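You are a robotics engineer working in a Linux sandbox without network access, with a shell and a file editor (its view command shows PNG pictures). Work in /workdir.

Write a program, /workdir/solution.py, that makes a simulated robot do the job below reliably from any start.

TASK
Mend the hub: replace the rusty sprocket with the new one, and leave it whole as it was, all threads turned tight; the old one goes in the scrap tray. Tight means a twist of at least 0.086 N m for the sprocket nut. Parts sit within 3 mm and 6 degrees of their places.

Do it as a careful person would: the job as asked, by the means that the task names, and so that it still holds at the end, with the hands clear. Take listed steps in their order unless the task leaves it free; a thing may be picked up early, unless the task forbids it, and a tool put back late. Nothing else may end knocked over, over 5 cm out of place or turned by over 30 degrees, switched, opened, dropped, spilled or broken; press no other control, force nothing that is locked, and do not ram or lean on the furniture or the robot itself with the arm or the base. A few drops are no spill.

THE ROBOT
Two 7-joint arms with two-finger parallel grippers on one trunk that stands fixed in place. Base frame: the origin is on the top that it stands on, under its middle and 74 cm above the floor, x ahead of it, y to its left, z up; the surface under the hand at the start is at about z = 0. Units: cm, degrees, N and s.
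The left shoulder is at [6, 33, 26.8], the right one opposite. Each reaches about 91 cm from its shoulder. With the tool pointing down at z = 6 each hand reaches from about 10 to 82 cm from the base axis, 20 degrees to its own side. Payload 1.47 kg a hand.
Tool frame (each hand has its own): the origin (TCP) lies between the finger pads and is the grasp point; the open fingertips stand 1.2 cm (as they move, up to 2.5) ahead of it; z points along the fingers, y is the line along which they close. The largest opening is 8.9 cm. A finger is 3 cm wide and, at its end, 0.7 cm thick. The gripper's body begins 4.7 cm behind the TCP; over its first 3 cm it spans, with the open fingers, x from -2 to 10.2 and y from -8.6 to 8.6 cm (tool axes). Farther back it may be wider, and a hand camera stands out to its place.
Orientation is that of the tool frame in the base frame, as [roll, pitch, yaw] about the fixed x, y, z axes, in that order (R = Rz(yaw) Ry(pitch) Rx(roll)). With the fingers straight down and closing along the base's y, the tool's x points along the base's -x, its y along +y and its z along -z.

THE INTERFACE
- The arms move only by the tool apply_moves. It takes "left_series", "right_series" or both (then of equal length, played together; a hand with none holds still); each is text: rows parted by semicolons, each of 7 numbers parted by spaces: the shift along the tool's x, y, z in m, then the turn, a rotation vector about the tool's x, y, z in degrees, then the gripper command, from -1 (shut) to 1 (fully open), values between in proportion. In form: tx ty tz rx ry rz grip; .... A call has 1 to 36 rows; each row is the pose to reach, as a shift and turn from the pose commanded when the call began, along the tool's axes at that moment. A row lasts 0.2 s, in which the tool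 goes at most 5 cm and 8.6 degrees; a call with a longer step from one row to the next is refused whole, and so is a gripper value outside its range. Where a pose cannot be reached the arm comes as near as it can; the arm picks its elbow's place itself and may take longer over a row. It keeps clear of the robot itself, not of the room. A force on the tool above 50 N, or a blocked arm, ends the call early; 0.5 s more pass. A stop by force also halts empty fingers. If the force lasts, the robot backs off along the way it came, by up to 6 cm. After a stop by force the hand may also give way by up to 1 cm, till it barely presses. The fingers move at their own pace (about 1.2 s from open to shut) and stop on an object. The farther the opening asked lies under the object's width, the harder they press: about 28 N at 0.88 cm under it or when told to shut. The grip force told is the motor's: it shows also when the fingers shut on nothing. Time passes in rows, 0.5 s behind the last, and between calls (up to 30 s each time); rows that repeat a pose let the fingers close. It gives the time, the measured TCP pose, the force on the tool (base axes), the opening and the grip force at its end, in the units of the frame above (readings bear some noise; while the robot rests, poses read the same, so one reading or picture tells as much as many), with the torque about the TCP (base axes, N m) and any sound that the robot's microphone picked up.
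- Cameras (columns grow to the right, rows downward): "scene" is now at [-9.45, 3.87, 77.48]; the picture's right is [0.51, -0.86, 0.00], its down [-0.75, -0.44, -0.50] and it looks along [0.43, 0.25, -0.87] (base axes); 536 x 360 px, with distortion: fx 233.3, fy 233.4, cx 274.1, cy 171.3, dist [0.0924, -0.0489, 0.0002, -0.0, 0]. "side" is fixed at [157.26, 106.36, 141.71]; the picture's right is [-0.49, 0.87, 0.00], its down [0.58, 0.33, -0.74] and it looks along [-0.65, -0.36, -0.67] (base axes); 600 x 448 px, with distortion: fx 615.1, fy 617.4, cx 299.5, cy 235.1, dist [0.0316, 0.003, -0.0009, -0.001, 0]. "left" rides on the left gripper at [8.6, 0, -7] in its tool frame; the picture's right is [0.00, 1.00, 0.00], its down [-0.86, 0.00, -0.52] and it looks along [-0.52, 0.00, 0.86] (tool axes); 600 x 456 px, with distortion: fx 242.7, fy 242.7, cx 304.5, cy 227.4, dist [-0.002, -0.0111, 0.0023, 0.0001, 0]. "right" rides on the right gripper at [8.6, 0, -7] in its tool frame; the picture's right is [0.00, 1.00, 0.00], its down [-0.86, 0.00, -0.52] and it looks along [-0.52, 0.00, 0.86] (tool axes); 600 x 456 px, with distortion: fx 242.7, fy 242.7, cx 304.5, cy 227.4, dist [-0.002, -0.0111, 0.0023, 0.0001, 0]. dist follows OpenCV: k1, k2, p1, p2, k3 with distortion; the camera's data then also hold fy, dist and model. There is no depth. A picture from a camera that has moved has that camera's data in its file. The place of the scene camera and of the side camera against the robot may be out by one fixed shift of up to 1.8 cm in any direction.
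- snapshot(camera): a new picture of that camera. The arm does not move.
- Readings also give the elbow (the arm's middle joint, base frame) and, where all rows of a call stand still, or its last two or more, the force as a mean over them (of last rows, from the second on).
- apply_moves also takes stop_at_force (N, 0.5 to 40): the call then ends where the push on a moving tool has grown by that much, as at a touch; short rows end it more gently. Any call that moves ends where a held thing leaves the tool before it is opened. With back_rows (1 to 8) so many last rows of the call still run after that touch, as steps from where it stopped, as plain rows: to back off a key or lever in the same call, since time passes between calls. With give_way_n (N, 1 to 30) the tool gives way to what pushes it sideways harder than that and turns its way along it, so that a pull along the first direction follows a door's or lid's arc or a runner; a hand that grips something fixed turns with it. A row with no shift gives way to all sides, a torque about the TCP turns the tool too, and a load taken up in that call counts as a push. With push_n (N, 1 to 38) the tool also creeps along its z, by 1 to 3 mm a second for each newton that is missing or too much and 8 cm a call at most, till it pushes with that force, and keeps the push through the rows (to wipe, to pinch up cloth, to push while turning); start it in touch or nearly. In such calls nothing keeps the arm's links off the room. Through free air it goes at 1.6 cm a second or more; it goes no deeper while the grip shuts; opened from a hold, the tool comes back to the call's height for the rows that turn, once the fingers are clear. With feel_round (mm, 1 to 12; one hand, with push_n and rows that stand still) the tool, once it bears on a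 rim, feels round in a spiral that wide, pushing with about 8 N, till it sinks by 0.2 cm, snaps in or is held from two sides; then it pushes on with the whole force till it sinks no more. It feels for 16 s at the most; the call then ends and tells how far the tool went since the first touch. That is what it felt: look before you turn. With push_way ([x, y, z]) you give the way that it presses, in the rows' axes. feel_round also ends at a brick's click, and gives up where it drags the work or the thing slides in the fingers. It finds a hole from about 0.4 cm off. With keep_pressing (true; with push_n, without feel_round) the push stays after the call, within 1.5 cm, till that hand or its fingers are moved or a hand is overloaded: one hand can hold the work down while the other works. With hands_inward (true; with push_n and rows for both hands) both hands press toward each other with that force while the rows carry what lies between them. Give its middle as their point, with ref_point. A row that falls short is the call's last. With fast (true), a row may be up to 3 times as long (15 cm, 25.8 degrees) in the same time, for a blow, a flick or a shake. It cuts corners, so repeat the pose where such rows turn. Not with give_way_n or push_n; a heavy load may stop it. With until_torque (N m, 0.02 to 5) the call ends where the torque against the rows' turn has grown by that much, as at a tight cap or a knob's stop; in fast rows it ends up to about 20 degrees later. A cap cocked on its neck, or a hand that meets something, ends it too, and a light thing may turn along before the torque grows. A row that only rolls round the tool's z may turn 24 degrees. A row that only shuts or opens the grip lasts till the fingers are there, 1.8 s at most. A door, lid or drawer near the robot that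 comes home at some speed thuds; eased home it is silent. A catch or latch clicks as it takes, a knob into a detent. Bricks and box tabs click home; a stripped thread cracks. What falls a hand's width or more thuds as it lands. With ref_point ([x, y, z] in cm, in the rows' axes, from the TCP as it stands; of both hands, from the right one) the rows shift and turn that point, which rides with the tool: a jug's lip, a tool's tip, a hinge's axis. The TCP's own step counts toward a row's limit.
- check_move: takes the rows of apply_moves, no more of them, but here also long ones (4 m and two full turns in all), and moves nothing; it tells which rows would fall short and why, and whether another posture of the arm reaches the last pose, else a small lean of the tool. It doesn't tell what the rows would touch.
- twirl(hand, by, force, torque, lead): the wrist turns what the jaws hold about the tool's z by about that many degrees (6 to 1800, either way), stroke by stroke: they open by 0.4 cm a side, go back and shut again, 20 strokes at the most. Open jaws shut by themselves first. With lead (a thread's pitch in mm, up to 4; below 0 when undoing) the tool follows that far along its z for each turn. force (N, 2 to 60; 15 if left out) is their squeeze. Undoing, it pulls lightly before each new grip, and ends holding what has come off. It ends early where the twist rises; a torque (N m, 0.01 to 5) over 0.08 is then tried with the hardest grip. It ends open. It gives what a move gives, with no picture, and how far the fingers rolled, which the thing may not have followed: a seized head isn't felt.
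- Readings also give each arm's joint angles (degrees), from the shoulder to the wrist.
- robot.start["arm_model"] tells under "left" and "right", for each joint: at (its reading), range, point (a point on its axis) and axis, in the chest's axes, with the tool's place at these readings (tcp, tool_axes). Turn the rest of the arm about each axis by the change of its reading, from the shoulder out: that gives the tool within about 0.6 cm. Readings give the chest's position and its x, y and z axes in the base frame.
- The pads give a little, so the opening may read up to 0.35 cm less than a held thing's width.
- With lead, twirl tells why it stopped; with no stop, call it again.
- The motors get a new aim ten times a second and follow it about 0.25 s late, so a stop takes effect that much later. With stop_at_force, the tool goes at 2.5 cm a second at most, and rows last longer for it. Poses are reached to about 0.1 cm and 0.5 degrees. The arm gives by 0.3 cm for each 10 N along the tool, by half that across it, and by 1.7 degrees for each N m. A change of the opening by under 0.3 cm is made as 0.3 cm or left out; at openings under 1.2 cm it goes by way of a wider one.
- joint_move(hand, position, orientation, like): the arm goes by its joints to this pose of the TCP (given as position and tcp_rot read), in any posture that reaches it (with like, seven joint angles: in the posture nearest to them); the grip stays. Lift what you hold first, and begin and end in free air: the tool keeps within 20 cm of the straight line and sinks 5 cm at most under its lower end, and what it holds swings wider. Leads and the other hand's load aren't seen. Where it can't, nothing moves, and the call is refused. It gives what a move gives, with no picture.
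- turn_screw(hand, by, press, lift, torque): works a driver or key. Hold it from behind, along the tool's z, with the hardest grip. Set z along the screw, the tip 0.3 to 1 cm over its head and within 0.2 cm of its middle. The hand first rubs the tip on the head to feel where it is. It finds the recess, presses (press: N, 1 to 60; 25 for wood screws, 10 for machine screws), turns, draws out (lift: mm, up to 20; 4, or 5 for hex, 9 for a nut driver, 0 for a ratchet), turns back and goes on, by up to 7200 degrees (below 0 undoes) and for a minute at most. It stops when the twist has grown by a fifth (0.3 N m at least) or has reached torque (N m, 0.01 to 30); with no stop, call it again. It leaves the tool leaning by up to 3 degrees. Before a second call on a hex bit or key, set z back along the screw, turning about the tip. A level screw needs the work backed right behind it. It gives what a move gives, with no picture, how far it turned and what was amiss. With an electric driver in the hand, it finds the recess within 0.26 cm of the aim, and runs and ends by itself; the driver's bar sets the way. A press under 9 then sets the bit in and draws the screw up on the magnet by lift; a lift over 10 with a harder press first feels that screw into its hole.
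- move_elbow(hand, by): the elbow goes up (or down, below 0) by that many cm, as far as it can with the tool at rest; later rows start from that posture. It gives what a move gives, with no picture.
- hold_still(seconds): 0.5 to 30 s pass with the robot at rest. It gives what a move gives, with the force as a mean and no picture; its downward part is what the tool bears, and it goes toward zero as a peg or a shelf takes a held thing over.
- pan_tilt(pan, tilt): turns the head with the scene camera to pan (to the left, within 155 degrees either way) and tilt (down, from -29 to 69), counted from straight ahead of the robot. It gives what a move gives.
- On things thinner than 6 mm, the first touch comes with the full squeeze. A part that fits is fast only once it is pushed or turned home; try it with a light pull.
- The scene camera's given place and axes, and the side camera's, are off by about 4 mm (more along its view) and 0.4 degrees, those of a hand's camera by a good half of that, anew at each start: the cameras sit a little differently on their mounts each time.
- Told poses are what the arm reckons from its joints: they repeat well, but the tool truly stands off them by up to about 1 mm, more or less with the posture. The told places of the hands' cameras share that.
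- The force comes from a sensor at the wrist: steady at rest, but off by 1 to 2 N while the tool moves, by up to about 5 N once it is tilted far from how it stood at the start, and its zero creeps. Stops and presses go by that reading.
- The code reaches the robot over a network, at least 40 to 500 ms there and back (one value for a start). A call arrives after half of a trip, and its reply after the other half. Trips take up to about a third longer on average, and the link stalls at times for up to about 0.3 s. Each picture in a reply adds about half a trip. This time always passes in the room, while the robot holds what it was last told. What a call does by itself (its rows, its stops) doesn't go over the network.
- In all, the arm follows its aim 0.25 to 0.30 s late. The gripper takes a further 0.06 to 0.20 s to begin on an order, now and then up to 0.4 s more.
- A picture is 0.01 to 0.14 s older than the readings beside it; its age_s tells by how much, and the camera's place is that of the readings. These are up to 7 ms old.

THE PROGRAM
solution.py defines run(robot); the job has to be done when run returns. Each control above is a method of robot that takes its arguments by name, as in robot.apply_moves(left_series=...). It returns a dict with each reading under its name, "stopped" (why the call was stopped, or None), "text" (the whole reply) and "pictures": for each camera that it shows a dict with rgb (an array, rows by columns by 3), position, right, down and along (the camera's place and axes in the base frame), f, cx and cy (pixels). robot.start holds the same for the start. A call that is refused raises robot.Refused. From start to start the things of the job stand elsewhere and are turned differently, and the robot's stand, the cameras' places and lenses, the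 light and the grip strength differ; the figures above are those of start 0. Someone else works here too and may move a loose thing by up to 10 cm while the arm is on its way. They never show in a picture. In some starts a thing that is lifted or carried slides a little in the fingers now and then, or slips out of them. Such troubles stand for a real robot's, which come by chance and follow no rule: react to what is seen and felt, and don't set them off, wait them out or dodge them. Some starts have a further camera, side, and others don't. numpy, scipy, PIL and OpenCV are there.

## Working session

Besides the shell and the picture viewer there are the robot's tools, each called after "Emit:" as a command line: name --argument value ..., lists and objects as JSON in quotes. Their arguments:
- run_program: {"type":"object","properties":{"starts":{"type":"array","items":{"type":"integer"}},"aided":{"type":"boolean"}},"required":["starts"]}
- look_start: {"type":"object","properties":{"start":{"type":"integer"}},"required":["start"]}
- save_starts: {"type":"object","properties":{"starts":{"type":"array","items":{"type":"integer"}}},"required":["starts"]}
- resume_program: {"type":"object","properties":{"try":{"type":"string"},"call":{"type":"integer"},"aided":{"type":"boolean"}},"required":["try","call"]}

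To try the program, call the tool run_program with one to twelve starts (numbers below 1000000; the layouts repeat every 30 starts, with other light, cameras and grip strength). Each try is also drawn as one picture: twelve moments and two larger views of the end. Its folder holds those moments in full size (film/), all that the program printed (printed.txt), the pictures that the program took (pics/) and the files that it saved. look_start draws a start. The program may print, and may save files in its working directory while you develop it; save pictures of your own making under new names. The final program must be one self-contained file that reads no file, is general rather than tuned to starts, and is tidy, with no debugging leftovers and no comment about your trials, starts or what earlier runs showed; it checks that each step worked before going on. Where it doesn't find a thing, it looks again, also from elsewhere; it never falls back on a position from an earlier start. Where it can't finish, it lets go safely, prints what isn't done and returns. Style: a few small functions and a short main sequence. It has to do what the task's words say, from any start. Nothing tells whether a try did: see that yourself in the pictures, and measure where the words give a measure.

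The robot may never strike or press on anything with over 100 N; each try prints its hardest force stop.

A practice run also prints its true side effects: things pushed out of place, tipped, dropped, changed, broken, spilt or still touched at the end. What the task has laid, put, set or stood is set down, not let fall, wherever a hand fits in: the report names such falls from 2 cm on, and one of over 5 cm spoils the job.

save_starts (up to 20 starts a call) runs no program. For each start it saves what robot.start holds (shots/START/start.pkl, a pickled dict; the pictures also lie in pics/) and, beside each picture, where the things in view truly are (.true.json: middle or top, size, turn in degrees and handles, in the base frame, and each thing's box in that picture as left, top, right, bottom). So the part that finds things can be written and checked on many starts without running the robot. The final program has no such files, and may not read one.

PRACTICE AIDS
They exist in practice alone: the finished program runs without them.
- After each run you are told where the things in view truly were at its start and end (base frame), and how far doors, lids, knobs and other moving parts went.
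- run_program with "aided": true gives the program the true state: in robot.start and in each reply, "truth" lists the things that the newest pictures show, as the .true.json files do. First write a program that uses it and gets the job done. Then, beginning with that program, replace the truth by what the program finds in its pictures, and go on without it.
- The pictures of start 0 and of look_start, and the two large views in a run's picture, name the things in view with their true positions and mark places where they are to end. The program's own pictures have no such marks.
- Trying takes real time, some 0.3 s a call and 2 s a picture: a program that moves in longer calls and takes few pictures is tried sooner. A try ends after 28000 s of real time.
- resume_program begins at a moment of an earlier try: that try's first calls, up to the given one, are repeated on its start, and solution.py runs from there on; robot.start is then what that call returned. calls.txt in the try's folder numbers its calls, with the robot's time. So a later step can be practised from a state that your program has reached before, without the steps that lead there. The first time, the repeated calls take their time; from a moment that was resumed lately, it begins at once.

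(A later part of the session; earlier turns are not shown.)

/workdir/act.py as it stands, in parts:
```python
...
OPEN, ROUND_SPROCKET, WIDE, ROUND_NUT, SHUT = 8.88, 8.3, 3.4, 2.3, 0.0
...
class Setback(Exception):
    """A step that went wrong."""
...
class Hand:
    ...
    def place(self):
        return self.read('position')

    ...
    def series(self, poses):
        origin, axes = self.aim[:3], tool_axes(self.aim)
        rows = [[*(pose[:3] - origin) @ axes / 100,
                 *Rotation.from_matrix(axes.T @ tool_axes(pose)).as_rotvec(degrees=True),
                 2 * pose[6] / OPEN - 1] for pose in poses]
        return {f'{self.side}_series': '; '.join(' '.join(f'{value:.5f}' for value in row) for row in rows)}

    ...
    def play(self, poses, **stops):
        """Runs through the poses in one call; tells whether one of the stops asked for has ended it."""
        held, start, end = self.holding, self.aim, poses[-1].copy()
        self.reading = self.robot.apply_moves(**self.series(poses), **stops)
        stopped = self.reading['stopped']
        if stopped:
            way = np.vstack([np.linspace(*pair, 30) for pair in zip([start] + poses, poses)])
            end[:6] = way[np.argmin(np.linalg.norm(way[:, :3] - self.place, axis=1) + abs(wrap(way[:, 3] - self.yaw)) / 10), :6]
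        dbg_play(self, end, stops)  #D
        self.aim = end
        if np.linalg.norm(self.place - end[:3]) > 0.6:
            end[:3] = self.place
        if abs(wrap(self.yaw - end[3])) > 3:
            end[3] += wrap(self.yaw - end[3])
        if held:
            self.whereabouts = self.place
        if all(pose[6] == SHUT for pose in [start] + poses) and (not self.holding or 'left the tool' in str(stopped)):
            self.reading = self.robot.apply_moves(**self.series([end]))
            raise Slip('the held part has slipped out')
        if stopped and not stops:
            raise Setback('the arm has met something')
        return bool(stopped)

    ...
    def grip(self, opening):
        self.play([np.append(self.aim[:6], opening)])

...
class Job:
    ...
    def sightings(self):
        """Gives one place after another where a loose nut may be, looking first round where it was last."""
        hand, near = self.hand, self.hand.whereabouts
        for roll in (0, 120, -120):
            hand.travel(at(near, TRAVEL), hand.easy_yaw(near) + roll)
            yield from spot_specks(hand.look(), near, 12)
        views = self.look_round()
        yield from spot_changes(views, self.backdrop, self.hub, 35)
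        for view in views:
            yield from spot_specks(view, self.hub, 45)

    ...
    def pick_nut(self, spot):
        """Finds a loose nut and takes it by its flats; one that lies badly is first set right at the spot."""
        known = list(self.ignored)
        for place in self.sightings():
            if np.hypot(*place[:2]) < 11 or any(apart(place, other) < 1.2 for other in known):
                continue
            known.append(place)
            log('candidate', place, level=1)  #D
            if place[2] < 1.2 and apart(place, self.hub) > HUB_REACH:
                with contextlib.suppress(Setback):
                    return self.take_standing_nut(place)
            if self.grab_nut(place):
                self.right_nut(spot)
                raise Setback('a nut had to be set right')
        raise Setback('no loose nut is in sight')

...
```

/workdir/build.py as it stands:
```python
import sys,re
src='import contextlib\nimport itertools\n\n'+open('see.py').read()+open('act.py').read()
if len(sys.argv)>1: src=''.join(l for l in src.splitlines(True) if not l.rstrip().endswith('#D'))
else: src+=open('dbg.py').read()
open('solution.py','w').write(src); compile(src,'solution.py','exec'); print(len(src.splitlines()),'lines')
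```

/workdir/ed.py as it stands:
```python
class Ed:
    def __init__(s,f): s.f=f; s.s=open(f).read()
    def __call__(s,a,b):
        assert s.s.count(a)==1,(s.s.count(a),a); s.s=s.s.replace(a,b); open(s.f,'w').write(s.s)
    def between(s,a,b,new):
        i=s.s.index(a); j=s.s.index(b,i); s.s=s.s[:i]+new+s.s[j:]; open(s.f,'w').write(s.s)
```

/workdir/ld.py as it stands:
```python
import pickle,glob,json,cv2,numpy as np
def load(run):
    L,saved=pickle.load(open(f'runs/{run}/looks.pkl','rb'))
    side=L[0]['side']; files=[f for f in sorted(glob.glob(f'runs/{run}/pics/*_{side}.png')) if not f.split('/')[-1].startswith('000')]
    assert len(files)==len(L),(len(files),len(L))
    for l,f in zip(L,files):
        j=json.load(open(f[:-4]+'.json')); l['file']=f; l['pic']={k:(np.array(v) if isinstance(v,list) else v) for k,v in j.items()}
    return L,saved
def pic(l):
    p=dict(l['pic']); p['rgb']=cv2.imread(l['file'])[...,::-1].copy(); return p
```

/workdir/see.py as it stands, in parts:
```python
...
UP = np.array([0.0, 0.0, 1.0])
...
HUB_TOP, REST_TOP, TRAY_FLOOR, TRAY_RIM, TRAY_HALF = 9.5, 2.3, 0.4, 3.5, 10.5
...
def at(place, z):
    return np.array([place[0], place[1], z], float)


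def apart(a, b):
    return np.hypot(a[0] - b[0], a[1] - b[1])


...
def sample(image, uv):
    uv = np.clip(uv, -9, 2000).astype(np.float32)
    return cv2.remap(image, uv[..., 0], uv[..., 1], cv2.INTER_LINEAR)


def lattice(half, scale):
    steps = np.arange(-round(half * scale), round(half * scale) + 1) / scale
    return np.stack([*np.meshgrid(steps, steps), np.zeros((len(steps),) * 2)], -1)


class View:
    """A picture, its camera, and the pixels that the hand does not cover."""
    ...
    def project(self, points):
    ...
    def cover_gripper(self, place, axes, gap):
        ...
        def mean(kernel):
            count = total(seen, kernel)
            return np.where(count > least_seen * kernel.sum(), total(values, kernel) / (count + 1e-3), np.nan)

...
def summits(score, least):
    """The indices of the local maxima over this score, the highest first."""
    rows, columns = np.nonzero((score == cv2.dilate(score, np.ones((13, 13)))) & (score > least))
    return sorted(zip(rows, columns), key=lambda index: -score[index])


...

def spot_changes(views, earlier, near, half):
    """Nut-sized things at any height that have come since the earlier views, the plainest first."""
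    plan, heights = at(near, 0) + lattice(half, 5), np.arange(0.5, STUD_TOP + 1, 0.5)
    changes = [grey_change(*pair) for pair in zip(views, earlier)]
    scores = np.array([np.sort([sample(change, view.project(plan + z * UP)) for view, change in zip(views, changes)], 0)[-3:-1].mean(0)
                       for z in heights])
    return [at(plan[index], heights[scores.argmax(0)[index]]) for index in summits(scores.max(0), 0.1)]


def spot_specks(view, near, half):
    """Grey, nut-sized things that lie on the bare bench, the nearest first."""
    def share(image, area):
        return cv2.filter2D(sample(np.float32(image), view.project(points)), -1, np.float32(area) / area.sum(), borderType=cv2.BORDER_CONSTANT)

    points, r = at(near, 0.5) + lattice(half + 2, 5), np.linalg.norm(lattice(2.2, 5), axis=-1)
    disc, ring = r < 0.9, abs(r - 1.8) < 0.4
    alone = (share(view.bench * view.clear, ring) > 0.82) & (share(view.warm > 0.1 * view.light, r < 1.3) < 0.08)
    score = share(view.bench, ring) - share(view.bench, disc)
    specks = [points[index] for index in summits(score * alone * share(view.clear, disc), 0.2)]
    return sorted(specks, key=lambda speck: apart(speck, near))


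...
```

View /workdir/pics/m.png

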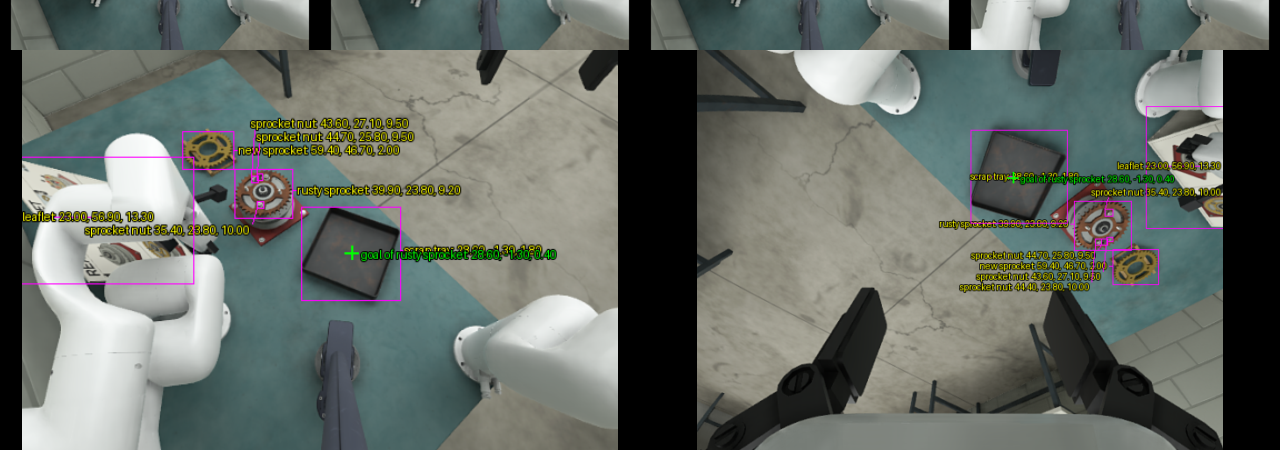

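```bash
cd /workdir && cat > /tmp/e5.py <<'EOF'
from ed import Ed
rep=Ed('see.py')
rep.between("def spot_changes(","def spot_specks(",'''def spot_changes(views, earlier, hub):
    """Nut-sized things on or around the hub that have come since the earlier views, the plainest first."""
    offsets = lattice(30, 5)
    ground = np.where(np.linalg.norm(offsets, axis=-1, keepdims=True) < 7.5, HUB_TOP - 1, 0) * UP
    layers = np.array([at(hub, z) + offsets + ground for z in np.arange(0.5, 3.1, 0.5)])
    seen = [[sample(change, view.project(layer)) for layer in layers]
            for view, change in zip(views, map(grey_change, views, earlier))]
    scores = np.sort(seen, 0)[-3:-1].mean(0)
    return [layers[scores.argmax(0)[index]][index] for index in summits(scores.max(0), 0.1)]


''')
rep=Ed('act.py')
rep("spot_changes(views, self.backdrop, self.hub, 35)","spot_changes(views, self.backdrop, self.hub)")
rep("if np.hypot(*place[:2]) < 11 or any(","if min(apart(place, 0 * UP), apart(place, self.hand.shoulder) - 6) < 11 or any(")
rep("""        self.reading = self.robot.apply_moves(**self.series(poses), **stops)
        stopped""","""        try:
            self.reading = self.robot.apply_moves(**self.series(poses), **stops)
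        except self.robot.Refused as refusal:
            raise Setback('a move is refused') from refusal
        stopped""")
rep("""            self.reading = self.robot.apply_moves(**self.series([end]))
            raise Slip""","""            self.grip(WIDE)
            raise Slip""")
EOF
python /tmp/e5.py; cat > t11.py <<'EOF'
from ld import *
import see
from see import *
import time
for s in (0,2,5,22):
    L,saved=load(f'021_start{s}')
    R=[l for l in L if 'look_round' in l['who'][-2:]]
    def mk(ls):
        out=[]
        for l in ls:
            v=View(pic(l),l['err']); v.cover_gripper(l['tcp'],l['R'],l['gap']); out.append(v)
        return out
    hub=saved['map'][3]; back=mk(R[4:8])
    for k in range(8,len(R)-3,4):
        vs=mk(R[k:k+4]); nuts=[t for t in R[k]['truth'] if t['name']=='sprocket nut']
        sc=[]
        old=see.summits
        def spy(score,least):
            r=old(score,0.04); sc[:]=[score[i] for i in r]; return r
        see.summits=spy; t0=time.time(); c=spot_changes(vs,back,hub); see.summits=old
        out=[]
        for p,q in zip(c,sc):
            t=min(nuts,key=lambda t:apart(t['centre'],p)); d=apart(t['centre'],p)
            out.append(f"{q:.2f}:"+(f"nut e{d:.1f} dz{p[2]-t['centre'][2]:.1f}" if d<1.2 else f"r{apart(p,hub):.1f}z{p[2]}"))
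        print(s,R[k]['n'],' | '.join(out[:7]))
print(time.time()-t0)
EOF
python t11.py
```

```text
0 130 0.31:nut e0.2 dz0.7 | 0.19:r4.6z9.5 | 0.05:r7.6z0.5 | 0.04:r4.7z9.0
0 287 0.35:nut e0.2 dz-0.2 | 0.22:r4.6z9.5 | 0.10:r4.7z9.0 | 0.06:r4.8z9.0 | 0.06:r24.6z1.5 | 0.05:r4.8z9.0 | 0.04:r36.6z3.0
0 452 0.57:nut e0.1 dz-1.0 | 0.31:nut e0.3 dz-0.2 | 0.23:r4.6z9.5 | 0.07:r15.6z2.0
0 525 0.53:nut e0.0 dz-1.0 | 0.31:nut e0.3 dz-0.2 | 0.19:r4.6z9.5 | 0.11:r4.6z9.5 | 0.08:r15.3z3.0 | 0.05:r4.6z10.0 | 0.05:r4.8z9.5
2 114 0.56:nut e0.6 dz-0.6 | 0.13:r4.4z9.5 | 0.12:r4.6z10.0 | 0.10:r4.5z9.5 | 0.10:r4.7z9.0 | 0.09:r27.9z1.5 | 0.06:r30.6z0.5
2 286 0.41:nut e0.4 dz0.7 | 0.12:r4.4z9.5 | 0.05:r23.1z2.5
5 211 0.26:nut e0.7 dz0.3 | 0.24:r4.5z9.5
5 356 0.45:nut e0.5 dz0.5 | 0.21:r4.4z9.5 | 0.05:r7.5z0.5 | 0.04:r20.3z1.0
5 560 0.63:nut e0.2 dz0.0 | 0.38:nut e0.6 dz0.5 | 0.34:r4.4z10.0 | 0.17:r4.5z9.5 | 0.06:r7.6z0.5 | 0.05:r7.6z1.5 | 0.04:r35.0z2.5
22 105 0.44:nut e0.4 dz0.0 | 0.13:r4.4z10.0 | 0.06:r7.6z1.5 | 0.04:r7.7z0.5
22 218 0.56:nut e0.1 dz-0.5 | 0.14:r4.4z9.5 | 0.06:r7.6z0.5 | 0.05:r4.7z11.0
22 289 0.55:nut e0.2 dz0.0 | 0.14:r4.6z9.5 | 0.07:r7.6z1.0 | 0.05:nut e0.1 dz-1.0 | 0.04:r5.5z9.0 | 0.04:r7.6z0.5
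22 364 0.46:nut e0.6 dz-0.6 | 0.16:r4.6z10.0 | 0.06:r7.6z1.5 | 0.05:r23.2z0.5
22 433 0.39:nut e0.4 dz-0.3 | 0.15:r4.4z9.5 | 0.06:r7.6z1.5
22 595 0.56:nut e0.9 dz0.0 | 0.20:r4.4z10.0 | 0.14:r4.4z9.5 | 0.05:r7.5z0.5 | 0.05:nut e0.3 dz-1.0 | 0.05:r7.6z0.5
0.21139979362487793
```

```bash
cd /workdir && sed -i 's/summits(scores.max(0), 0.1)\]/summits(scores.max(0), 0.15)]/' see.py && python build.py
```

```text
1083 lines
```

Emit:
run_program --starts '[41,43,3,7,8,9,10,14,16,18,19,20]' --aided true

```text
start 41: the program ran to its end; ended at 1785 s after 759 calls; force stops 0; side effects: none; picture: runs/022_start41/film.png
truly, at the start (base frame, cm): new sprocket middle [12.2, 15.3, 2.0], turned -134.0 degrees; sprocket nut middle [30.8, 28.3, 10.0], turned -135.0 degrees; sprocket nut middle [35.3, 32.8, 10.0], turned -135.0 degrees; sprocket nut middle [30.8, 37.3, 10.0], turned -135.0 degrees; sprocket nut middle [26.3, 32.8, 10.0], turned -135.0 degrees; rusty sprocket middle [30.8, 32.8, 9.2], turned -135.0 degrees; scrap top [44.5, 57.3, 0.4], turned -134.0 degrees; leaflet middle [56.8, 8.7, 13.3], turned -150.0 degrees; scrap tray middle [44.5, 57.3, 1.8], turned -134.0 degrees
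truly, at the end (base frame, cm): new sprocket middle [30.8, 32.8, 9.2], turned -135.0 degrees; sprocket nut middle [30.8, 28.3, 10.0], turned 71.0 degrees; sprocket nut middle [35.3, 32.8, 10.0], turned 83.0 degrees; sprocket nut middle [30.8, 37.3, 10.0], turned 93.0 degrees; sprocket nut middle [26.3, 32.8, 10.0], turned 82.0 degrees; rusty sprocket middle [44.4, 57.5, 0.8], turned -45.0 degrees; scrap top [44.5, 57.3, 0.4], turned -134.0 degrees; leaflet middle [56.8, 8.7, 13.3], turned -150.0 degrees; scrap tray middle [44.5, 57.3, 1.8], turned -134.0 degrees; sprocket rest middle [12.2, 15.3, 0.8], turned -134.0 degrees
Once more, as the held part has slipped out.
Once more, as the held part has slipped out.
The hub is mended.
t 1784 real 2379

start 43: the program ran to its end; ended at 892 s after 350 calls; force stops 0; side effects: none; picture: runs/022_start43/film.png
truly, at the start (base frame, cm): new sprocket middle [17.9, 16.7, 2.0], turned -117.0 degrees; sprocket nut middle [30.8, 28.3, 10.0], turned -135.0 degrees; sprocket nut middle [35.3, 32.8, 10.0], turned -135.0 degrees; sprocket nut middle [30.8, 37.3, 10.0], turned -135.0 degrees; sprocket nut middle [26.3, 32.8, 10.0], turned -135.0 degrees; rusty sprocket middle [30.8, 32.8, 9.2], turned -135.0 degrees; scrap top [57.5, 49.0, 0.4], turned -159.0 degrees; leaflet middle [61.9, 6.9, 13.3], turned -147.0 degrees; sprocket rest middle [17.9, 16.7, 0.8], turned -117.0 degrees; scrap tray middle [57.5, 49.0, 1.8], turned -159.0 degrees
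truly, at the end (base frame, cm): new sprocket middle [17.9, 16.7, 2.0], turned -117.0 degrees; sprocket nut middle [51.8, 27.8, 0.5], turned -15.0 degrees; sprocket nut middle [37.7, 57.8, 0.5], turned -15.0 degrees; sprocket nut middle [34.8, 53.8, 0.5], turned -15.0 degrees; sprocket nut middle [31.8, 12.8, 0.5], turned -16.0 degrees; rusty sprocket middle [57.4, 48.8, 0.8], turned -45.0 degrees; scrap top [57.5, 49.0, 0.4], turned -159.0 degrees; sprocket rest middle [17.9, 16.7, 0.8], turned -117.0 degrees
Once more, as the fingers do not go into the windows.
Once more, as the fingers do not go into the windows.
Once more, as the fingers do not go into the windows.
Once more, as the fingers do not go into the windows.
Once more, as the fingers do not go into the windows.
Stopped, as the fingers do not go into the windows. Not done: fit new sprocket, put nuts on, tighten nuts
t 891 real 987

start 3: the program ran to its end; ended at 1416 s after 624 calls; force stops 0; side effects: none; picture: runs/022_start3/film.png
truly, at the start (base frame, cm): new sprocket middle [18.8, 14.5, 2.0], turned -146.0 degrees; sprocket nut middle [30.8, 28.3, 10.0], turned -135.0 degrees; sprocket nut middle [35.3, 32.8, 10.0], turned -135.0 degrees; sprocket nut middle [30.8, 37.3, 10.0], turned -135.0 degrees; sprocket nut middle [26.3, 32.8, 10.0], turned -135.0 degrees; rusty sprocket middle [30.8, 32.8, 9.2], turned -135.0 degrees; scrap top [52.5, 47.9, 0.4], turned -142.0 degrees; scrap tray middle [52.5, 47.9, 1.8], turned -142.0 degrees; leaflet middle [57.0, 16.6, 13.3], turned -131.0 degrees
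truly, at the end (base frame, cm): new sprocket middle [30.9, 32.8, 9.2], turned -135.0 degrees; sprocket nut middle [30.8, 28.3, 10.0], turned -170.0 degrees; sprocket nut middle [35.3, 32.8, 10.0], turned 155.0 degrees; sprocket nut middle [30.8, 37.3, 10.0], turned -148.0 degrees; sprocket nut middle [26.3, 32.8, 10.0], turned 82.0 degrees; rusty sprocket middle [52.4, 47.9, 0.8], turned -45.0 degrees; scrap top [52.5, 47.9, 0.4], turned -142.0 degrees; leaflet middle [57.0, 16.6, 13.3], turned -131.0 degrees; scrap tray middle [52.5, 47.9, 1.8], turned -142.0 degrees; sprocket rest middle [18.8, 14.5, 0.8], turned -146.0 degrees
The hub is mended.
t 1416 real 1874

start 7: the program ran to its end; ended at 1692 s after 691 calls; force stops 0; side effects: none; picture: runs/022_start7/film.png
truly, at the start (base frame, cm): new sprocket middle [44.4, -56.2, 2.0], turned -8.0 degrees; sprocket nut middle [35.3, -32.8, 10.0], turned -45.0 degrees; sprocket nut middle [30.8, -28.3, 10.0], turned -45.0 degrees; sprocket nut middle [26.3, -32.8, 10.0], turned -45.0 degrees; sprocket nut middle [30.8, -37.3, 10.0], turned -45.0 degrees; rusty sprocket middle [30.8, -32.8, 9.2], turned -45.0 degrees; scrap top [21.6, -5.8, 0.4], turned -44.0 degrees; leaflet middle [63.4, -10.0, 13.3], turned -34.0 degrees; scrap tray middle [21.6, -5.8, 1.8], turned -44.0 degrees; sprocket rest middle [44.4, -56.2, 0.8], turned -8.0 degrees
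truly, at the end (base frame, cm): new sprocket middle [30.9, -32.8, 9.2], turned 45.0 degrees; sprocket nut middle [35.3, -32.8, 10.0], turned -159.0 degrees; sprocket nut middle [30.8, -28.3, 10.0], turned -28.0 degrees; sprocket nut middle [26.3, -32.8, 10.0], turned -38.0 degrees; sprocket nut middle [30.8, -37.3, 10.0], turned 156.0 degrees; rusty sprocket middle [21.3, -5.9, 0.8], turned -45.0 degrees; scrap top [21.6, -5.8, 0.4], turned -44.0 degrees; sprocket rest middle [44.4, -56.3, 0.8], turned -8.0 degrees; leaflet middle [63.4, -10.0, 13.3], turned -34.0 degrees
Once more, as the nut has slid in the fingers.
The hub is mended.
t 1692 real 2220

start 8: the program ran to its end; ended at 1671 s after 837 calls; force stops 0; side effects: none; picture: runs/022_start8/film.png
truly, at the start (base frame, cm): new sprocket middle [22.9, 6.5, 2.0], turned -164.0 degrees; sprocket nut middle [30.8, 28.3, 10.0], turned -135.0 degrees; sprocket nut middle [35.3, 32.8, 10.0], turned -135.0 degrees; sprocket nut middle [30.8, 37.3, 10.0], turned -135.0 degrees; sprocket nut middle [26.3, 32.8, 10.0], turned -135.0 degrees; rusty sprocket middle [30.8, 32.8, 9.2], turned -135.0 degrees; scrap top [46.0, 59.7, 0.4], turned -134.0 degrees; scrap tray middle [46.0, 59.7, 1.8], turned -134.0 degrees; leaflet middle [63.2, 14.8, 13.3], turned -140.0 degrees; sprocket rest middle [22.9, 6.5, 0.8], turned -164.0 degrees
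truly, at the end (base frame, cm): new sprocket middle [30.8, 32.8, 9.2], turned -135.0 degrees; sprocket nut middle [30.8, 28.3, 10.0], turned -168.0 degrees; sprocket nut middle [35.3, 32.8, 10.0], turned 82.0 degrees; sprocket nut middle [30.8, 37.3, 10.0], turned 93.0 degrees; sprocket nut middle [26.3, 32.8, 10.0], turned 83.0 degrees; rusty sprocket middle [45.9, 59.3, 0.8], turned -45.0 degrees; scrap top [46.0, 59.7, 0.4], turned -134.0 degrees; leaflet middle [63.2, 14.8, 13.3], turned -140.0 degrees; scrap tray middle [46.0, 59.7, 1.8], turned -134.0 degrees; sprocket rest middle [22.9, 6.5, 0.8], turned -164.0 degrees
Once more, as the held part has slipped out.
Once more, as the held part has slipped out.
Once more, as the held part has slipped out.
Once more, as a nut had to be set right.
Once more, as a nut does not get tight.
The hub is mended.
t 1671 real 2168

start 9: the program ran to its end; ended at 1438 s after 698 calls; force stops 0; side effects: none; picture: runs/022_start9/film.png
truly, at the start (base frame, cm): new sprocket middle [27.4, 10.5, 2.0], turned -118.0 degrees; sprocket nut middle [30.8, 28.3, 10.0], turned -135.0 degrees; sprocket nut middle [35.3, 32.8, 10.0], turned -135.0 degrees; sprocket nut middle [30.8, 37.3, 10.0], turned -135.0 degrees; sprocket nut middle [26.3, 32.8, 10.0], turned -135.0 degrees; rusty sprocket middle [30.8, 32.8, 9.2], turned -135.0 degrees; scrap top [47.1, 57.9, 0.4], turned -143.0 degrees; leaflet middle [54.3, 4.2, 13.3], turned -143.0 degrees; scrap tray middle [47.1, 57.9, 1.8], turned -143.0 degrees; sprocket rest middle [27.4, 10.5, 0.8], turned -118.0 degrees
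truly, at the end (base frame, cm): new sprocket middle [30.9, 32.8, 9.2], turned -45.0 degrees; sprocket nut middle [30.8, 28.3, 10.0], turned -168.0 degrees; sprocket nut middle [35.3, 32.8, 10.0], turned 142.0 degrees; sprocket nut middle [30.8, 37.3, 10.0], turned 92.0 degrees; sprocket nut middle [26.3, 32.8, 10.0], turned 81.0 degrees; rusty sprocket middle [46.8, 57.8, 0.8], turned -135.0 degrees; scrap top [47.1, 57.9, 0.4], turned -143.0 degrees; sprocket rest middle [27.4, 10.5, 0.8], turned -118.0 degrees; leaflet middle [54.3, 4.2, 13.3], turned -143.0 degrees; scrap tray middle [47.1, 57.9, 1.8], turned -143.0 degrees
Once more, as the held part has slipped out.
The hub is mended.
t 1437 real 1860

start 10: the program ran to its end; ended at 1641 s after 661 calls; force stops 0; side effects: none; picture: runs/022_start10/film.png
truly, at the start (base frame, cm): new sprocket middle [19.4, 14.9, 2.0], turned -166.0 degrees; sprocket nut middle [30.8, 28.3, 10.0], turned -135.0 degrees; sprocket nut middle [35.3, 32.8, 10.0], turned -135.0 degrees; sprocket nut middle [30.8, 37.3, 10.0], turned -135.0 degrees; sprocket nut middle [26.3, 32.8, 10.0], turned -135.0 degrees; rusty sprocket middle [30.8, 32.8, 9.2], turned -135.0 degrees; scrap top [51.3, 52.7, 0.4], turned -105.0 degrees; leaflet middle [56.0, 12.5, 13.3], turned -149.0 degrees; sprocket rest middle [19.4, 14.9, 0.8], turned -166.0 degrees; scrap tray middle [51.3, 52.7, 1.8], turned -105.0 degrees
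truly, at the end (base frame, cm): new sprocket middle [30.9, 32.8, 9.2], turned -135.0 degrees; sprocket nut middle [30.8, 28.3, 10.0], turned 71.0 degrees; sprocket nut middle [35.3, 32.8, 10.0], turned 82.0 degrees; sprocket nut middle [30.8, 37.3, 10.0], turned -149.0 degrees; sprocket nut middle [26.3, 32.8, 10.0], turned 81.0 degrees; rusty sprocket middle [50.9, 52.9, 0.8], turned -45.0 degrees; scrap top [51.3, 52.7, 0.4], turned -105.0 degrees; leaflet middle [56.0, 12.5, 13.3], turned -149.0 degrees; sprocket rest middle [19.4, 14.9, 0.8], turned -166.0 degrees; scrap tray middle [51.3, 52.7, 1.8], turned -105.0 degrees
The hub is mended.
t 1640 real 2211

start 14: the program ran to its end; ended at 1401 s after 637 calls; force stops 0; side effects: none; picture: runs/022_start14/film.png
truly, at the start (base frame, cm): new sprocket middle [19.8, 8.9, 2.0], turned -104.0 degrees; sprocket nut middle [30.8, 28.3, 10.0], turned -135.0 degrees; sprocket nut middle [35.3, 32.8, 10.0], turned -135.0 degrees; sprocket nut middle [30.8, 37.3, 10.0], turned -135.0 degrees; sprocket nut middle [26.3, 32.8, 10.0], turned -135.0 degrees; rusty sprocket middle [30.8, 32.8, 9.2], turned -135.0 degrees; scrap top [53.7, 54.3, 0.4], turned -165.0 degrees; scrap tray middle [53.7, 54.3, 1.8], turned -165.0 degrees; sprocket rest middle [19.8, 8.9, 0.8], turned -104.0 degrees; leaflet middle [61.0, 8.7, 13.3], turned -142.0 degrees
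truly, at the end (base frame, cm): new sprocket middle [30.9, 32.8, 9.2], turned -45.0 degrees; sprocket nut middle [30.8, 28.3, 10.0], turned -167.0 degrees; sprocket nut middle [35.3, 32.8, 10.0], turned -159.0 degrees; sprocket nut middle [30.8, 37.3, 10.0], turned -147.0 degrees; sprocket nut middle [26.3, 32.8, 10.0], turned -157.0 degrees; rusty sprocket middle [53.4, 54.3, 0.8], turned -45.0 degrees; scrap top [53.7, 54.3, 0.4], turned -165.0 degrees; leaflet middle [61.0, 8.7, 13.3], turned -142.0 degrees; scrap tray middle [53.7, 54.3, 1.8], turned -165.0 degrees; sprocket rest middle [19.8, 8.9, 0.8], turned -104.0 degrees
The hub is mended.
t 1400 real 1852

start 16: the program ran to its end; ended at 1497 s after 678 calls; force stops 0; side effects: none; picture: runs/022_start16/film.png
truly, at the start (base frame, cm): new sprocket middle [16.0, 9.6, 2.0], turned -115.0 degrees; sprocket nut middle [30.8, 28.3, 10.0], turned -135.0 degrees; sprocket nut middle [35.3, 32.8, 10.0], turned -135.0 degrees; sprocket nut middle [30.8, 37.3, 10.0], turned -135.0 degrees; sprocket nut middle [26.3, 32.8, 10.0], turned -135.0 degrees; rusty sprocket middle [30.8, 32.8, 9.2], turned -135.0 degrees; scrap top [47.3, 53.3, 0.4], turned -148.0 degrees; leaflet middle [57.5, 12.4, 13.3], turned -136.0 degrees; scrap tray middle [47.3, 53.3, 1.8], turned -148.0 degrees; sprocket rest middle [16.0, 9.6, 0.8], turned -115.0 degrees
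truly, at the end (base frame, cm): new sprocket middle [30.8, 32.8, 9.2], turned -135.0 degrees; sprocket nut middle [30.8, 28.3, 10.0], turned 71.0 degrees; sprocket nut middle [35.3, 32.8, 10.0], turned 82.0 degrees; sprocket nut middle [30.8, 37.3, 10.0], turned 93.0 degrees; sprocket nut middle [26.3, 32.8, 10.0], turned -157.0 degrees; rusty sprocket middle [46.9, 53.3, 0.8], turned -45.0 degrees; scrap top [47.3, 53.3, 0.4], turned -148.0 degrees; leaflet middle [57.5, 12.4, 13.3], turned -136.0 degrees; scrap tray middle [47.3, 53.3, 1.8], turned -148.0 degrees
Once more, as the held part has slipped out.
Once more, as a nut had to be set right.
The hub is mended.
t 1496 real 1963

start 18: the program ran to its end; ended at 1401 s after 630 calls; force stops 0; side effects: none; picture: runs/022_start18/film.png
truly, at the start (base frame, cm): new sprocket middle [37.6, -52.2, 2.0], turned -70.0 degrees; sprocket nut middle [35.3, -32.8, 10.0], turned -45.0 degrees; sprocket nut middle [30.8, -28.3, 10.0], turned -45.0 degrees; sprocket nut middle [26.3, -32.8, 10.0], turned -45.0 degrees; sprocket nut middle [30.8, -37.3, 10.0], turned -45.0 degrees; rusty sprocket middle [30.8, -32.8, 9.2], turned -45.0 degrees; scrap top [23.7, -8.7, 0.4], turned -69.0 degrees; leaflet middle [63.5, -4.9, 13.3], turned -43.0 degrees; sprocket rest middle [37.6, -52.2, 0.8], turned -70.0 degrees; scrap tray middle [23.7, -8.7, 1.8], turned -69.0 degrees
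truly, at the end (base frame, cm): new sprocket middle [30.8, -32.8, 9.2], turned 45.0 degrees; sprocket nut middle [35.3, -32.8, 10.0], turned -39.0 degrees; sprocket nut middle [30.8, -28.3, 10.0], turned -147.0 degrees; sprocket nut middle [26.3, -32.8, 10.0], turned -157.0 degrees; sprocket nut middle [30.8, -37.3, 10.0], turned -167.0 degrees; rusty sprocket middle [23.3, -8.8, 0.8], turned -45.0 degrees; scrap top [23.7, -8.7, 0.4], turned -69.0 degrees; sprocket rest middle [37.6, -52.2, 0.8], turned -70.0 degrees; scrap tray middle [23.7, -8.7, 1.8], turned -69.0 degrees
The hub is mended.
t 1401 real 1919

start 19: the program ran to its end; ended at 1461 s after 776 calls; force stops 0; side effects: none; picture: runs/022_start19/film.png
truly, at the start (base frame, cm): new sprocket middle [16.0, 12.3, 2.0], turned -174.0 degrees; sprocket nut middle [30.8, 28.3, 10.0], turned -135.0 degrees; sprocket nut middle [35.3, 32.8, 10.0], turned -135.0 degrees; sprocket nut middle [30.8, 37.3, 10.0], turned -135.0 degrees; sprocket nut middle [26.3, 32.8, 10.0], turned -135.0 degrees; rusty sprocket middle [30.8, 32.8, 9.2], turned -135.0 degrees; scrap top [55.9, 51.0, 0.4], turned -136.0 degrees; leaflet middle [56.4, 9.2, 13.3], turned -136.0 degrees; sprocket rest middle [16.0, 12.3, 0.8], turned -174.0 degrees
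truly, at the end (base frame, cm): new sprocket middle [30.9, 32.8, 9.2], turned -135.0 degrees; sprocket nut middle [30.8, 28.3, 10.0], turned 72.0 degrees; sprocket nut middle [35.3, 32.8, 10.0], turned 83.0 degrees; sprocket nut middle [30.8, 37.3, 10.0], turned 93.0 degrees; sprocket nut middle [26.3, 32.8, 10.0], turned 84.0 degrees; rusty sprocket middle [55.9, 50.9, 0.8], turned -45.0 degrees; scrap top [55.9, 51.0, 0.4], turned -136.0 degrees; sprocket rest middle [16.0, 12.3, 0.8], turned -174.0 degrees; leaflet middle [56.4, 9.2, 13.3], turned -136.0 degrees
Once more, as the held part has slipped out.
Once more, as a nut does not get tight.
Once more, as a nut does not get tight.
Once more, as a nut does not get tight.
Stopped, as a nut does not get tight. Not done: tighten nuts
t 1461 real 2195

start 20: the program ran to its end; ended at 1451 s after 639 calls; force stops 0; side effects: none; picture: runs/022_start20/film.png
truly, at the start (base frame, cm): new sprocket middle [51.9, -40.8, 2.0], turned -60.0 degrees; sprocket nut middle [35.3, -32.8, 10.0], turned -45.0 degrees; sprocket nut middle [30.8, -28.3, 10.0], turned -45.0 degrees; sprocket nut middle [26.3, -32.8, 10.0], turned -45.0 degrees; sprocket nut middle [30.8, -37.3, 10.0], turned -45.0 degrees; rusty sprocket middle [30.8, -32.8, 9.2], turned -45.0 degrees; scrap top [19.4, -10.0, 0.4], turned -71.0 degrees; sprocket rest middle [51.9, -40.8, 0.8], turned -60.0 degrees; scrap tray middle [19.4, -10.0, 1.8], turned -71.0 degrees
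truly, at the end (base frame, cm): new sprocket middle [30.9, -32.8, 9.2], turned -45.0 degrees; sprocket nut middle [35.3, -32.8, 10.0], turned -38.0 degrees; sprocket nut middle [30.8, -28.3, 10.0], turned -27.0 degrees; sprocket nut middle [26.3, -32.8, 10.0], turned -38.0 degrees; sprocket nut middle [30.8, -37.3, 10.0], turned -48.0 degrees; rusty sprocket middle [19.3, -10.2, 0.8], turned -45.0 degrees; scrap top [19.4, -10.0, 0.4], turned -71.0 degrees; sprocket rest middle [51.9, -40.8, 0.8], turned -60.0 degrees; leaflet middle [63.8, -14.8, 13.3], turned -44.0 degrees; scrap tray middle [19.4, -10.0, 1.8], turned -71.0 degrees
The hub is mended.
t 1450 real 1907
```

```bash
cd /workdir; for s in 19 8 3; do echo == $s; grep -E "tight|snug" runs/022_start$s/log.txt | cut -c1-330; done; echo; grep -E "grasp|OFF AIM|SETBACK|locate" runs/022_start43/log.txt | tail -12 | cut -c1-200
```

```text
== 19
 843 c401 snug 7 [-11 -37 1 168 1 50 109.00]
 963 c449 snug 7 [4 -37 8 167 6 50 111.00]
 1072 c491 snug 7 [-2 -54 3 176 3 58 112.00]
 1192 c542 snug 7 [-1 -26 2 161 1 45 112.00]
1256 c596 NOT tight [0.17 0.15 0.12 0.15 0.15 0.15 0.11 0.09 0.09 0.07 0.07 0.04 0.04 0.03 0.03 0.01 0.02 -0.03 0 -0.05 1.25 1.29 1.29 1.33 1.33 1.33 1.36 1.36 1.36 1.36 1.36 1.36 1.40 1.40 1.40 1.36 1.36 1.36 1.36 1.36]
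1257 c597 SETBACK tighten a nut does not get tight [30.81 37.31 12.28] 2.26
1277 c614 tight -0.01 [0.19 1.25]
1336 c666 NOT tight [0.08 0.15 0.14 0.13 0.15 0.16 0.12 0.11 0.08 0.08 0.10 0.05 0.07 0.08 0.06 0.02 0.02 0.02 0.04 0 1.21 1.25 1.25 1.29 1.29 1.33 1.33 1.33 1.36 1.36 1.36 1.36 1.36 1.36 1.40 1.40 1.40 1.36 1.36 1.36]
1337 c667 SETBACK tighten a nut does not get tight [30.82 28.33 12.33] 2.26
1401 c724 NOT tight [0.06 0.15 0.18 0.16 0.16 0.15 0.17 0.13 0.08 0.12 0.11 0.07 0.09 0.07 0.06 0.02 0.01 0.04 0.02 0.02 1.21 1.25 1.25 1.29 1.29 1.29 1.33 1.33 1.33 1.36 1.36 1.36 1.36 1.36 1.40 1.40 1.40 1.36 1.36 1.36]
1402 c725 SETBACK tighten a nut does not get tight [30.81 28.33 12.35] 2.26
1457 c772 NOT tight [0.03 0.11 0.15 0.16 0.12 0.16 0.12 0.12 0.11 0.11 0.08 0.06 0.06 0.06 0.06 0.06 0.04 0.02 0.02 0.03 1.21 1.21 1.25 1.25 1.29 1.29 1.33 1.33 1.33 1.36 1.36 1.36 1.36 1.36 1.36 1.40 1.40 1.36 1.36 1.36]
1458 c773 SETBACK tighten_nuts a nut does not get tight [30.79 28.36 12.29] 2.26
== 8
 865 c415 snug 7 [-18 -38 9 167 7 50 105.00]
 1271 c608 snug 7 [-2 -38 15 167 12 50 106.00]
 1388 c656 snug 7 [-0 -54 1 175 1 58 113.00]
 1503 c701 snug 7 [-8 -27 9 160 6 46 109.00]
1534 c722 tight 0.00 [0.21 1.24]
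1591 c773 NOT tight [0.08 0.16 0.20 0.18 0.12 0.12 0.14 0.10 0.14 0.12 0.10 0.08 0.06 0.08 0 0.04 0.06 0.04 -0.02 -0 1.20 1.24 1.24 1.28 1.28 1.28 1.32 1.32 1.32 1.36 1.36 1.36 1.36 1.36 1.40 1.40 1.40 1.36 1.36 1.36]
1593 c774 SETBACK tighten a nut does not get tight [30.83 28.26 12.24] 2.28
1621 c799 tight -0.01 [-0 0.11 0.15 0.20 1.20 1.20 1.24 1.24]
1642 c816 tight -0.01 [0.10 0.17 1.20 1.24]
1667 c835 tight -0.00 [0.11 0.21 1.20 1.24]
== 3
 887 c385 snug 7 [-12 -37 3 167 2 50 115.00]
 1009 c431 snug 7 [9 -37 2 168 2 49 109.00]
 1136 c477 snug 7 [2 -54 -2 175 -2 58 117.00]
 1265 c525 snug 7 [6 -26 -6 160 -4 46 70.00]
1309 c555 tight 0.00 [0.12 0.16 0.16 0.23 1.18 1.18 1.26 1.26]
1344 c578 tight -0.01 [0.15 0.21 1.18 1.26]
1382 c603 tight -0.01 [0.03 0.15 0.22 1.18 1.18 1.26]
1412 c622 tight -0.01 [0.11 0.20 1.18 1.26]

  842 c327 locate 0.67 1.00 [17.90 16.73 2.33] 0.28
849 c330 OFF AIM [17.87 16.69 5.28] [17.86 16.68 4.71 -207.23 0 0 8.30] 152.50 [40 -39 24 181 25 38 11.00]
851 c331 OFF AIM [17.87 16.71 5.37] [17.88 16.70 4.53 -207.23 0 0 8.30] 152.50 [40 -39 24 181 25 39 11.00]
855 c333 OFF AIM [17.90 16.70 5.36] [17.90 16.73 3.43 -207.23 0 0 8.30] 152.50 [40 -39 24 181 25 39 11.00]
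855 c333 SETBACK mount_sprocket the fingers do not go into the windows [17.90 16.70 5.36] 8.37
  865 c338 locate 0.61 1.00 [17.88 16.75 2.35] 0.52
 865 c339 grasp 2.50 0 [17.88 16.75 3.45 -207.35 0 0 8.30]
  874 c341 locate 0.66 0.99 [17.90 16.74 2.33] 0.22
880 c344 OFF AIM [17.93 16.66 5.24] [17.89 16.66 4.76 -207.23 0 0 8.30] 152.60 [40 -39 24 181 24 38 12.00]
882 c345 OFF AIM [17.89 16.75 5.42] [17.88 16.69 4.60 -207.23 0 0 8.30] 152.60 [40 -39 24 181 24 39 12.00]
886 c347 OFF AIM [17.92 16.73 5.39] [17.90 16.74 3.43 -207.23 0 0 8.30] 152.60 [40 -39 24 181 24 39 12.00]
886 c347 SETBACK fit_new_sprocket the fingers do not go into the windows [17.92 16.73 5.39] 8.37
```

```bash
cd /workdir && for d in runs/022_*; do grep -A2 -E "left the tool|slid in" $d/log.txt | grep -E "SETBACK|  T " | sed -E 's/new \[[^;]*; //; s/rusty \[30.80[^;]*//; s/nut \[[0-9. -]* 10.00\] 0;?//g; s/the held part has//; s/\.00//g' | cut -c1-170 | sed "s/^/${d#*start} /"; done; grep -h -E "STOP|OFF AIM" runs/022_*/log.txt | grep -v "left the tool" | cut -c1-170 | head -20
```

```text
16 411 c160 SETBACK set_nut_down  slipped out [29.86 50.83 16.02] 3.41
16 411 c162    T nut [29 13.80 0.50] 0;  nut [50 33.80 0.50] 0; nut [29.70 49.30 0.50] 0; 
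19 177 c84 SETBACK set_nut_down  slipped out [33.55 52.32 16.04] 3.39
19 177 c86    T   nut [33.10 50.10 0.50] 0;  
41 643 c237 SETBACK scrap_sprocket  slipped out [30.84 32.90 12.96] 3.36
41 643 c239    T nut [53.80 38.90 0.50] 0; nut [57.80 42.90 0.50] 0; nut [51.90 33.90 0.50] 0; nut [58.80 37.90 0.50] 0; 
41 791 c327 SETBACK mount_sprocket  slipped out [18.18 21.11 18.47] 3.39
41 791 c329    T nut [53.80 38.90 0.50] 0; nut [57.80 42.90 0.50] 0; nut [51.90 33.90 0.50] 0; nut [58.80 37.90 0.50] 0; rusty [44.40 57.50 0.80] 0
7 991 c404 SETBACK start_nut the nut has slid in the fingers [30.85 -37.34 15.07] 1.20
7 991 c406    T nut [56.90 -35 0.50] 0;  nut [52.80 -42.90 0.50] 0; nut [30.90 -37.40 12.90] 0; rusty [21.30 -5.90 0.80] 0
8 182 c85 SETBACK set_nut_down  slipped out [51.80 35.77 5.58] 3.40
8 182 c87    T   nut [51.80 35.80 0.50] 0;  
8 544 c223 SETBACK set_nut_down  slipped out [57.80 43.79 3.77] 3.40
8 544 c225    T nut [54.90 39.80 0.50] 0; nut [57.80 43.80 0.50] 0; nut [51.80 35.80 0.50] 0; nut [30.80 51.80 0.50] 0; 
8 897 c436 SETBACK start_nut  slipped out [38.93 32.14 15.96] 3.40
8 897 c438    T nut [58.70 52.20 0.70] 105; nut [57.80 43.80 0.50] 0;  nut [30.80 51.80 0.50] 0; rusty [45.90 59.30 0.80] 0
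9 633 c286 SETBACK mount_sprocket  slipped out [29.72 25.40 18.46] 3.36
9 633 c288    T nut [52.80 37.80 0.50] 0; nut [56.80 34.80 0.50] 0; nut [51.80 32.90 0.50] 0; nut [56.90 40.90 0.50] 0; rusty [46.80 57.80 0.80] 0
721 c273 OFF AIM [17.92 16.71 5.51] [17.89 16.73 4.91 -207.23 0 0 8.30] 152.80 [40 -40 23 181 24 39 12.00]
723 c274 OFF AIM [17.90 16.78 5.41] [17.88 16.75 4.58 -207.23 0 0 8.30] 152.80 [40 -40 23 181 24 39 12.00]
729 c277 OFF AIM [17.93 16.71 5.41] [17.90 16.74 3.45 -207.23 0 0 8.30] 152.80 [40 -39 23 181 24 38 12.00]
755 c288 OFF AIM [17.92 16.69 5.27] [17.96 16.68 4.69 -207.19 0 0 8.30] 152.80 [40 -39 23 181 24 38 12.00]
757 c289 OFF AIM [17.90 16.69 5.40] [17.95 16.69 4.52 -207.19 0 0 8.30] 152.80 [40 -39 23 181 24 39 12.00]
761 c291 OFF AIM [17.89 16.73 5.36] [17.89 16.71 3.42 -207.19 0 0 8.30] 152.80 [40 -39 23 181 24 38 12.00]
786 c302 OFF AIM [17.90 16.68 5.21] [17.91 16.70 4.75 -207.21 0 0 8.30] 152.90 [40 -39 24 181 24 38 13.00]
788 c303 OFF AIM [17.88 16.68 5.24] [17.91 16.71 4.61 -207.21 0 0 8.30] 152.90 [40 -39 24 181 24 38 13.00]
792 c305 OFF AIM [17.89 16.72 5.30] [17.91 16.72 3.43 -207.21 0 0 8.30] 152.90 [40 -39 23 181 24 38 13.00]
816 c315 OFF AIM [17.88 16.74 5.56] [17.90 16.75 4.86 -207.20 0 0 8.30] 152.60 [40 -40 23 181 23 39 12.00]
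820 c317 OFF AIM [17.88 16.72 5.58] [17.88 16.72 4.90 -207.20 0 0 8.30] 152.60 [40 -40 23 181 23 39 12.00]
823 c319 OFF AIM [17.89 16.72 5.58] [17.88 16.72 3.43 -207.20 0 0 8.30] 152.60 [40 -40 23 181 23 39 12.00]
849 c330 OFF AIM [17.87 16.69 5.28] [17.86 16.68 4.71 -207.23 0 0 8.30] 152.50 [40 -39 24 181 25 38 11.00]
851 c331 OFF AIM [17.87 16.71 5.37] [17.88 16.70 4.53 -207.23 0 0 8.30] 152.50 [40 -39 24 181 25 39 11.00]
855 c333 OFF AIM [17.90 16.70 5.36] [17.90 16.73 3.43 -207.23 0 0 8.30] 152.50 [40 -39 24 181 25 39 11.00]
880 c344 OFF AIM [17.93 16.66 5.24] [17.89 16.66 4.76 -207.23 0 0 8.30] 152.60 [40 -39 24 181 24 38 12.00]
882 c345 OFF AIM [17.89 16.75 5.42] [17.88 16.69 4.60 -207.23 0 0 8.30] 152.60 [40 -39 24 181 24 39 12.00]
886 c347 OFF AIM [17.92 16.73 5.39] [17.90 16.74 3.43 -207.23 0 0 8.30] 152.60 [40 -39 24 181 24 39 12.00]
```

```bash
cd /workdir && for s in 41 43 3 10 19 9; do grep -E " grasp " runs/022_start$s/log.txt | tail -n +2 | head -2 | sed "s/^/$s/"; done; grep -A12 -m1 " grasp 2.50 0 .17.8" runs/022_start43/log.txt | cut -c1-190; grep -B1 -A16 "SETBACK mount_sprocket" runs/022_start9/log.txt | cut -c1-170;  grep -A10 "SETBACK mount_sprocket" runs/022_start41/log.txt | cut -c1-170
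```

```text
41 650 c244 grasp 2.50 0 [30.68 32.90 10.52 -225.20 0 0 8.30]
41 733 c296 grasp 2.50 6 [12.07 15.30 3.59 -133.97 4.32 -4.17 8.30]
43 708 c269 grasp 2.50 0 [17.89 16.73 3.43 -207.32 0 0 8.30]
43 739 c283 grasp 2.50 0 [17.88 16.73 3.46 -207.28 0 0 8.30]
3 639 c264 grasp 2.50 0 [18.84 14.50 3.42 -236.32 0 0 8.30]
10 722 c267 grasp 2.50 0 [19.25 14.79 3.40 -255.67 0 0 8.30]
19 632 c284 grasp 2.50 0 [16.02 12.36 3.41 -263.70 0 0 8.30]
9 589 c257 grasp 2.50 0 [27.47 10.54 3.43 -298.30 0 0 8.30]
9 639 c305 grasp 2.50 -12 [22.29 19.97 3.14 -239.24 6.76 -0.40 8.30]
 708 c269 grasp 2.50 0 [17.89 16.73 3.43 -207.32 0 0 8.30]
  717 c271 locate 0.66 1.00 [17.90 16.74 2.35] 0.33
721 c273 OFF AIM [17.92 16.71 5.51] [17.89 16.73 4.91 -207.23 0 0 8.30] 152.80 [40 -40 23 181 24 39 12.00]
   721 c273 settle [-0.02 0.03 -0.56]
723 c274 OFF AIM [17.90 16.78 5.41] [17.88 16.75 4.58 -207.23 0 0 8.30] 152.80 [40 -40 23 181 24 39 12.00]
   723 c274 settle [0 -0.04 -0.46]
   726 c275 settle [-0.01 -0.03 -0.46]
   728 c276 settle [-0.02 0.02 -0.44]
729 c277 OFF AIM [17.93 16.71 5.41] [17.90 16.74 3.45 -207.23 0 0 8.30] 152.80 [40 -39 23 181 24 38 12.00]
729 c277 SETBACK mount_sprocket the fingers do not go into the windows [17.93 16.71 5.41] 8.37
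729 c279    T new [17.90 16.70 2.00] 0; nut [51.80 27.80 0.50] 0; nut [37.70 57.80 0.50] 0; rusty [57.40 48.80 0.80] 0
  739 c282 locate 0.61 1.00 [17.88 16.73 2.36] 0.49
 739 c283 grasp 2.50 0 [17.88 16.73 3.46 -207.28 0 0 8.30]
632 c285 STOP stopped in row 5 (left hand): the held thing left the tool; the commanded p [29.73 25.40 18.49] [22 -45 -4 161 -3 64 -49.00]
633 c286 SETBACK mount_sprocket the held part has slipped out [29.72 25.40 18.46] 3.36
633 c288    T new [22.30 20.10 1.40] 8; nut [52.80 37.80 0.50] 0; nut [56.80 34.80 0.50] 0; nut [51.80 32.90 0.50] 0; nut [56.90 40.90 0.50] 0; rusty [46.80 57.80 0.80] 0
  639 c292 locate 0.68 1.00 [22.26 20.20 1.74] 7.44
 639 c305 grasp 2.50 -12 [22.29 19.97 3.14 -239.24 6.76 -0.40 8.30]
   644 c307 straighten [29 -54 14 164 5 73 -23.00] [39 -52 5 164 -1 73 -17.00] [0.03 0 -0.01] None
  650 c309 locate 0.65 0.99 [22.29 20.11 1.74] 7.60
   653 c311 settle [-0.03 0.03 -0.03]
   655 c312 settle [0.01 -0.02 0.04]
 660 c314 gripped 7.39 [-0.80 -0.10 1.10]
   660 c314 ease 0.00 [-0.80 -0.10 1.10]
   661 c315 ease 0.00 [-0.30 -0.60 -3.90]
   662 c316 ease 0.14 [-0.10 -0.20 -5.90]
   663 c317 ease 0.28 [0.10 -0.60 -5.60]
   664 c318 ease 0.46 [0.30 0 -5.80]
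   665 c319 ease 0.56 [0 -0.40 -5.90]
   666 c320 ease 0.69 [0.10 -0.10 -5.70]
   667 c321 ease 0.84 [-0.10 -0.40 -5.60]
791 c327 SETBACK mount_sprocket the held part has slipped out [18.18 21.11 18.47] 3.39
791 c329    T new [16.80 20 2.00] 0; nut [53.80 38.90 0.50] 0; nut [57.80 42.90 0.50] 0; nut [51.90 33.90 0.50] 0; nut [58.80 37.90 0.50] 0; rusty [44.40 57.50 0.80] 0
   797 c332 straighten [68 -70 -13 165 -16 87 81.00] [44 -69 4 165 0 84 61.00] [-0.04 0.02 -0.03] None
   801 c334 straighten [61 -71 -12 165 -11 85 14.00] [43 -69 1 165 1 84 -1.00] [-0.05 0.01 -0.02] None
  801 c335 locate 0.67 1.00 [16.75 20.10 2.33] 0.18
 801 c348 grasp 2.50 -12 [16.90 19.76 3.70 -247.06 11.05 4.68 8.30]
  815 c350 locate 0.56 0.99 [16.72 20.06 2.37] 0.15
   819 c352 settle [-0.01 -0.01 0.04]
 823 c354 gripped 7.39 [-0.40 -0.40 0.70]
   823 c354 ease 0.00 [-0.40 -0.40 0.70]
   825 c355 ease 0.01 [0.20 -0.90 -3.30]
```

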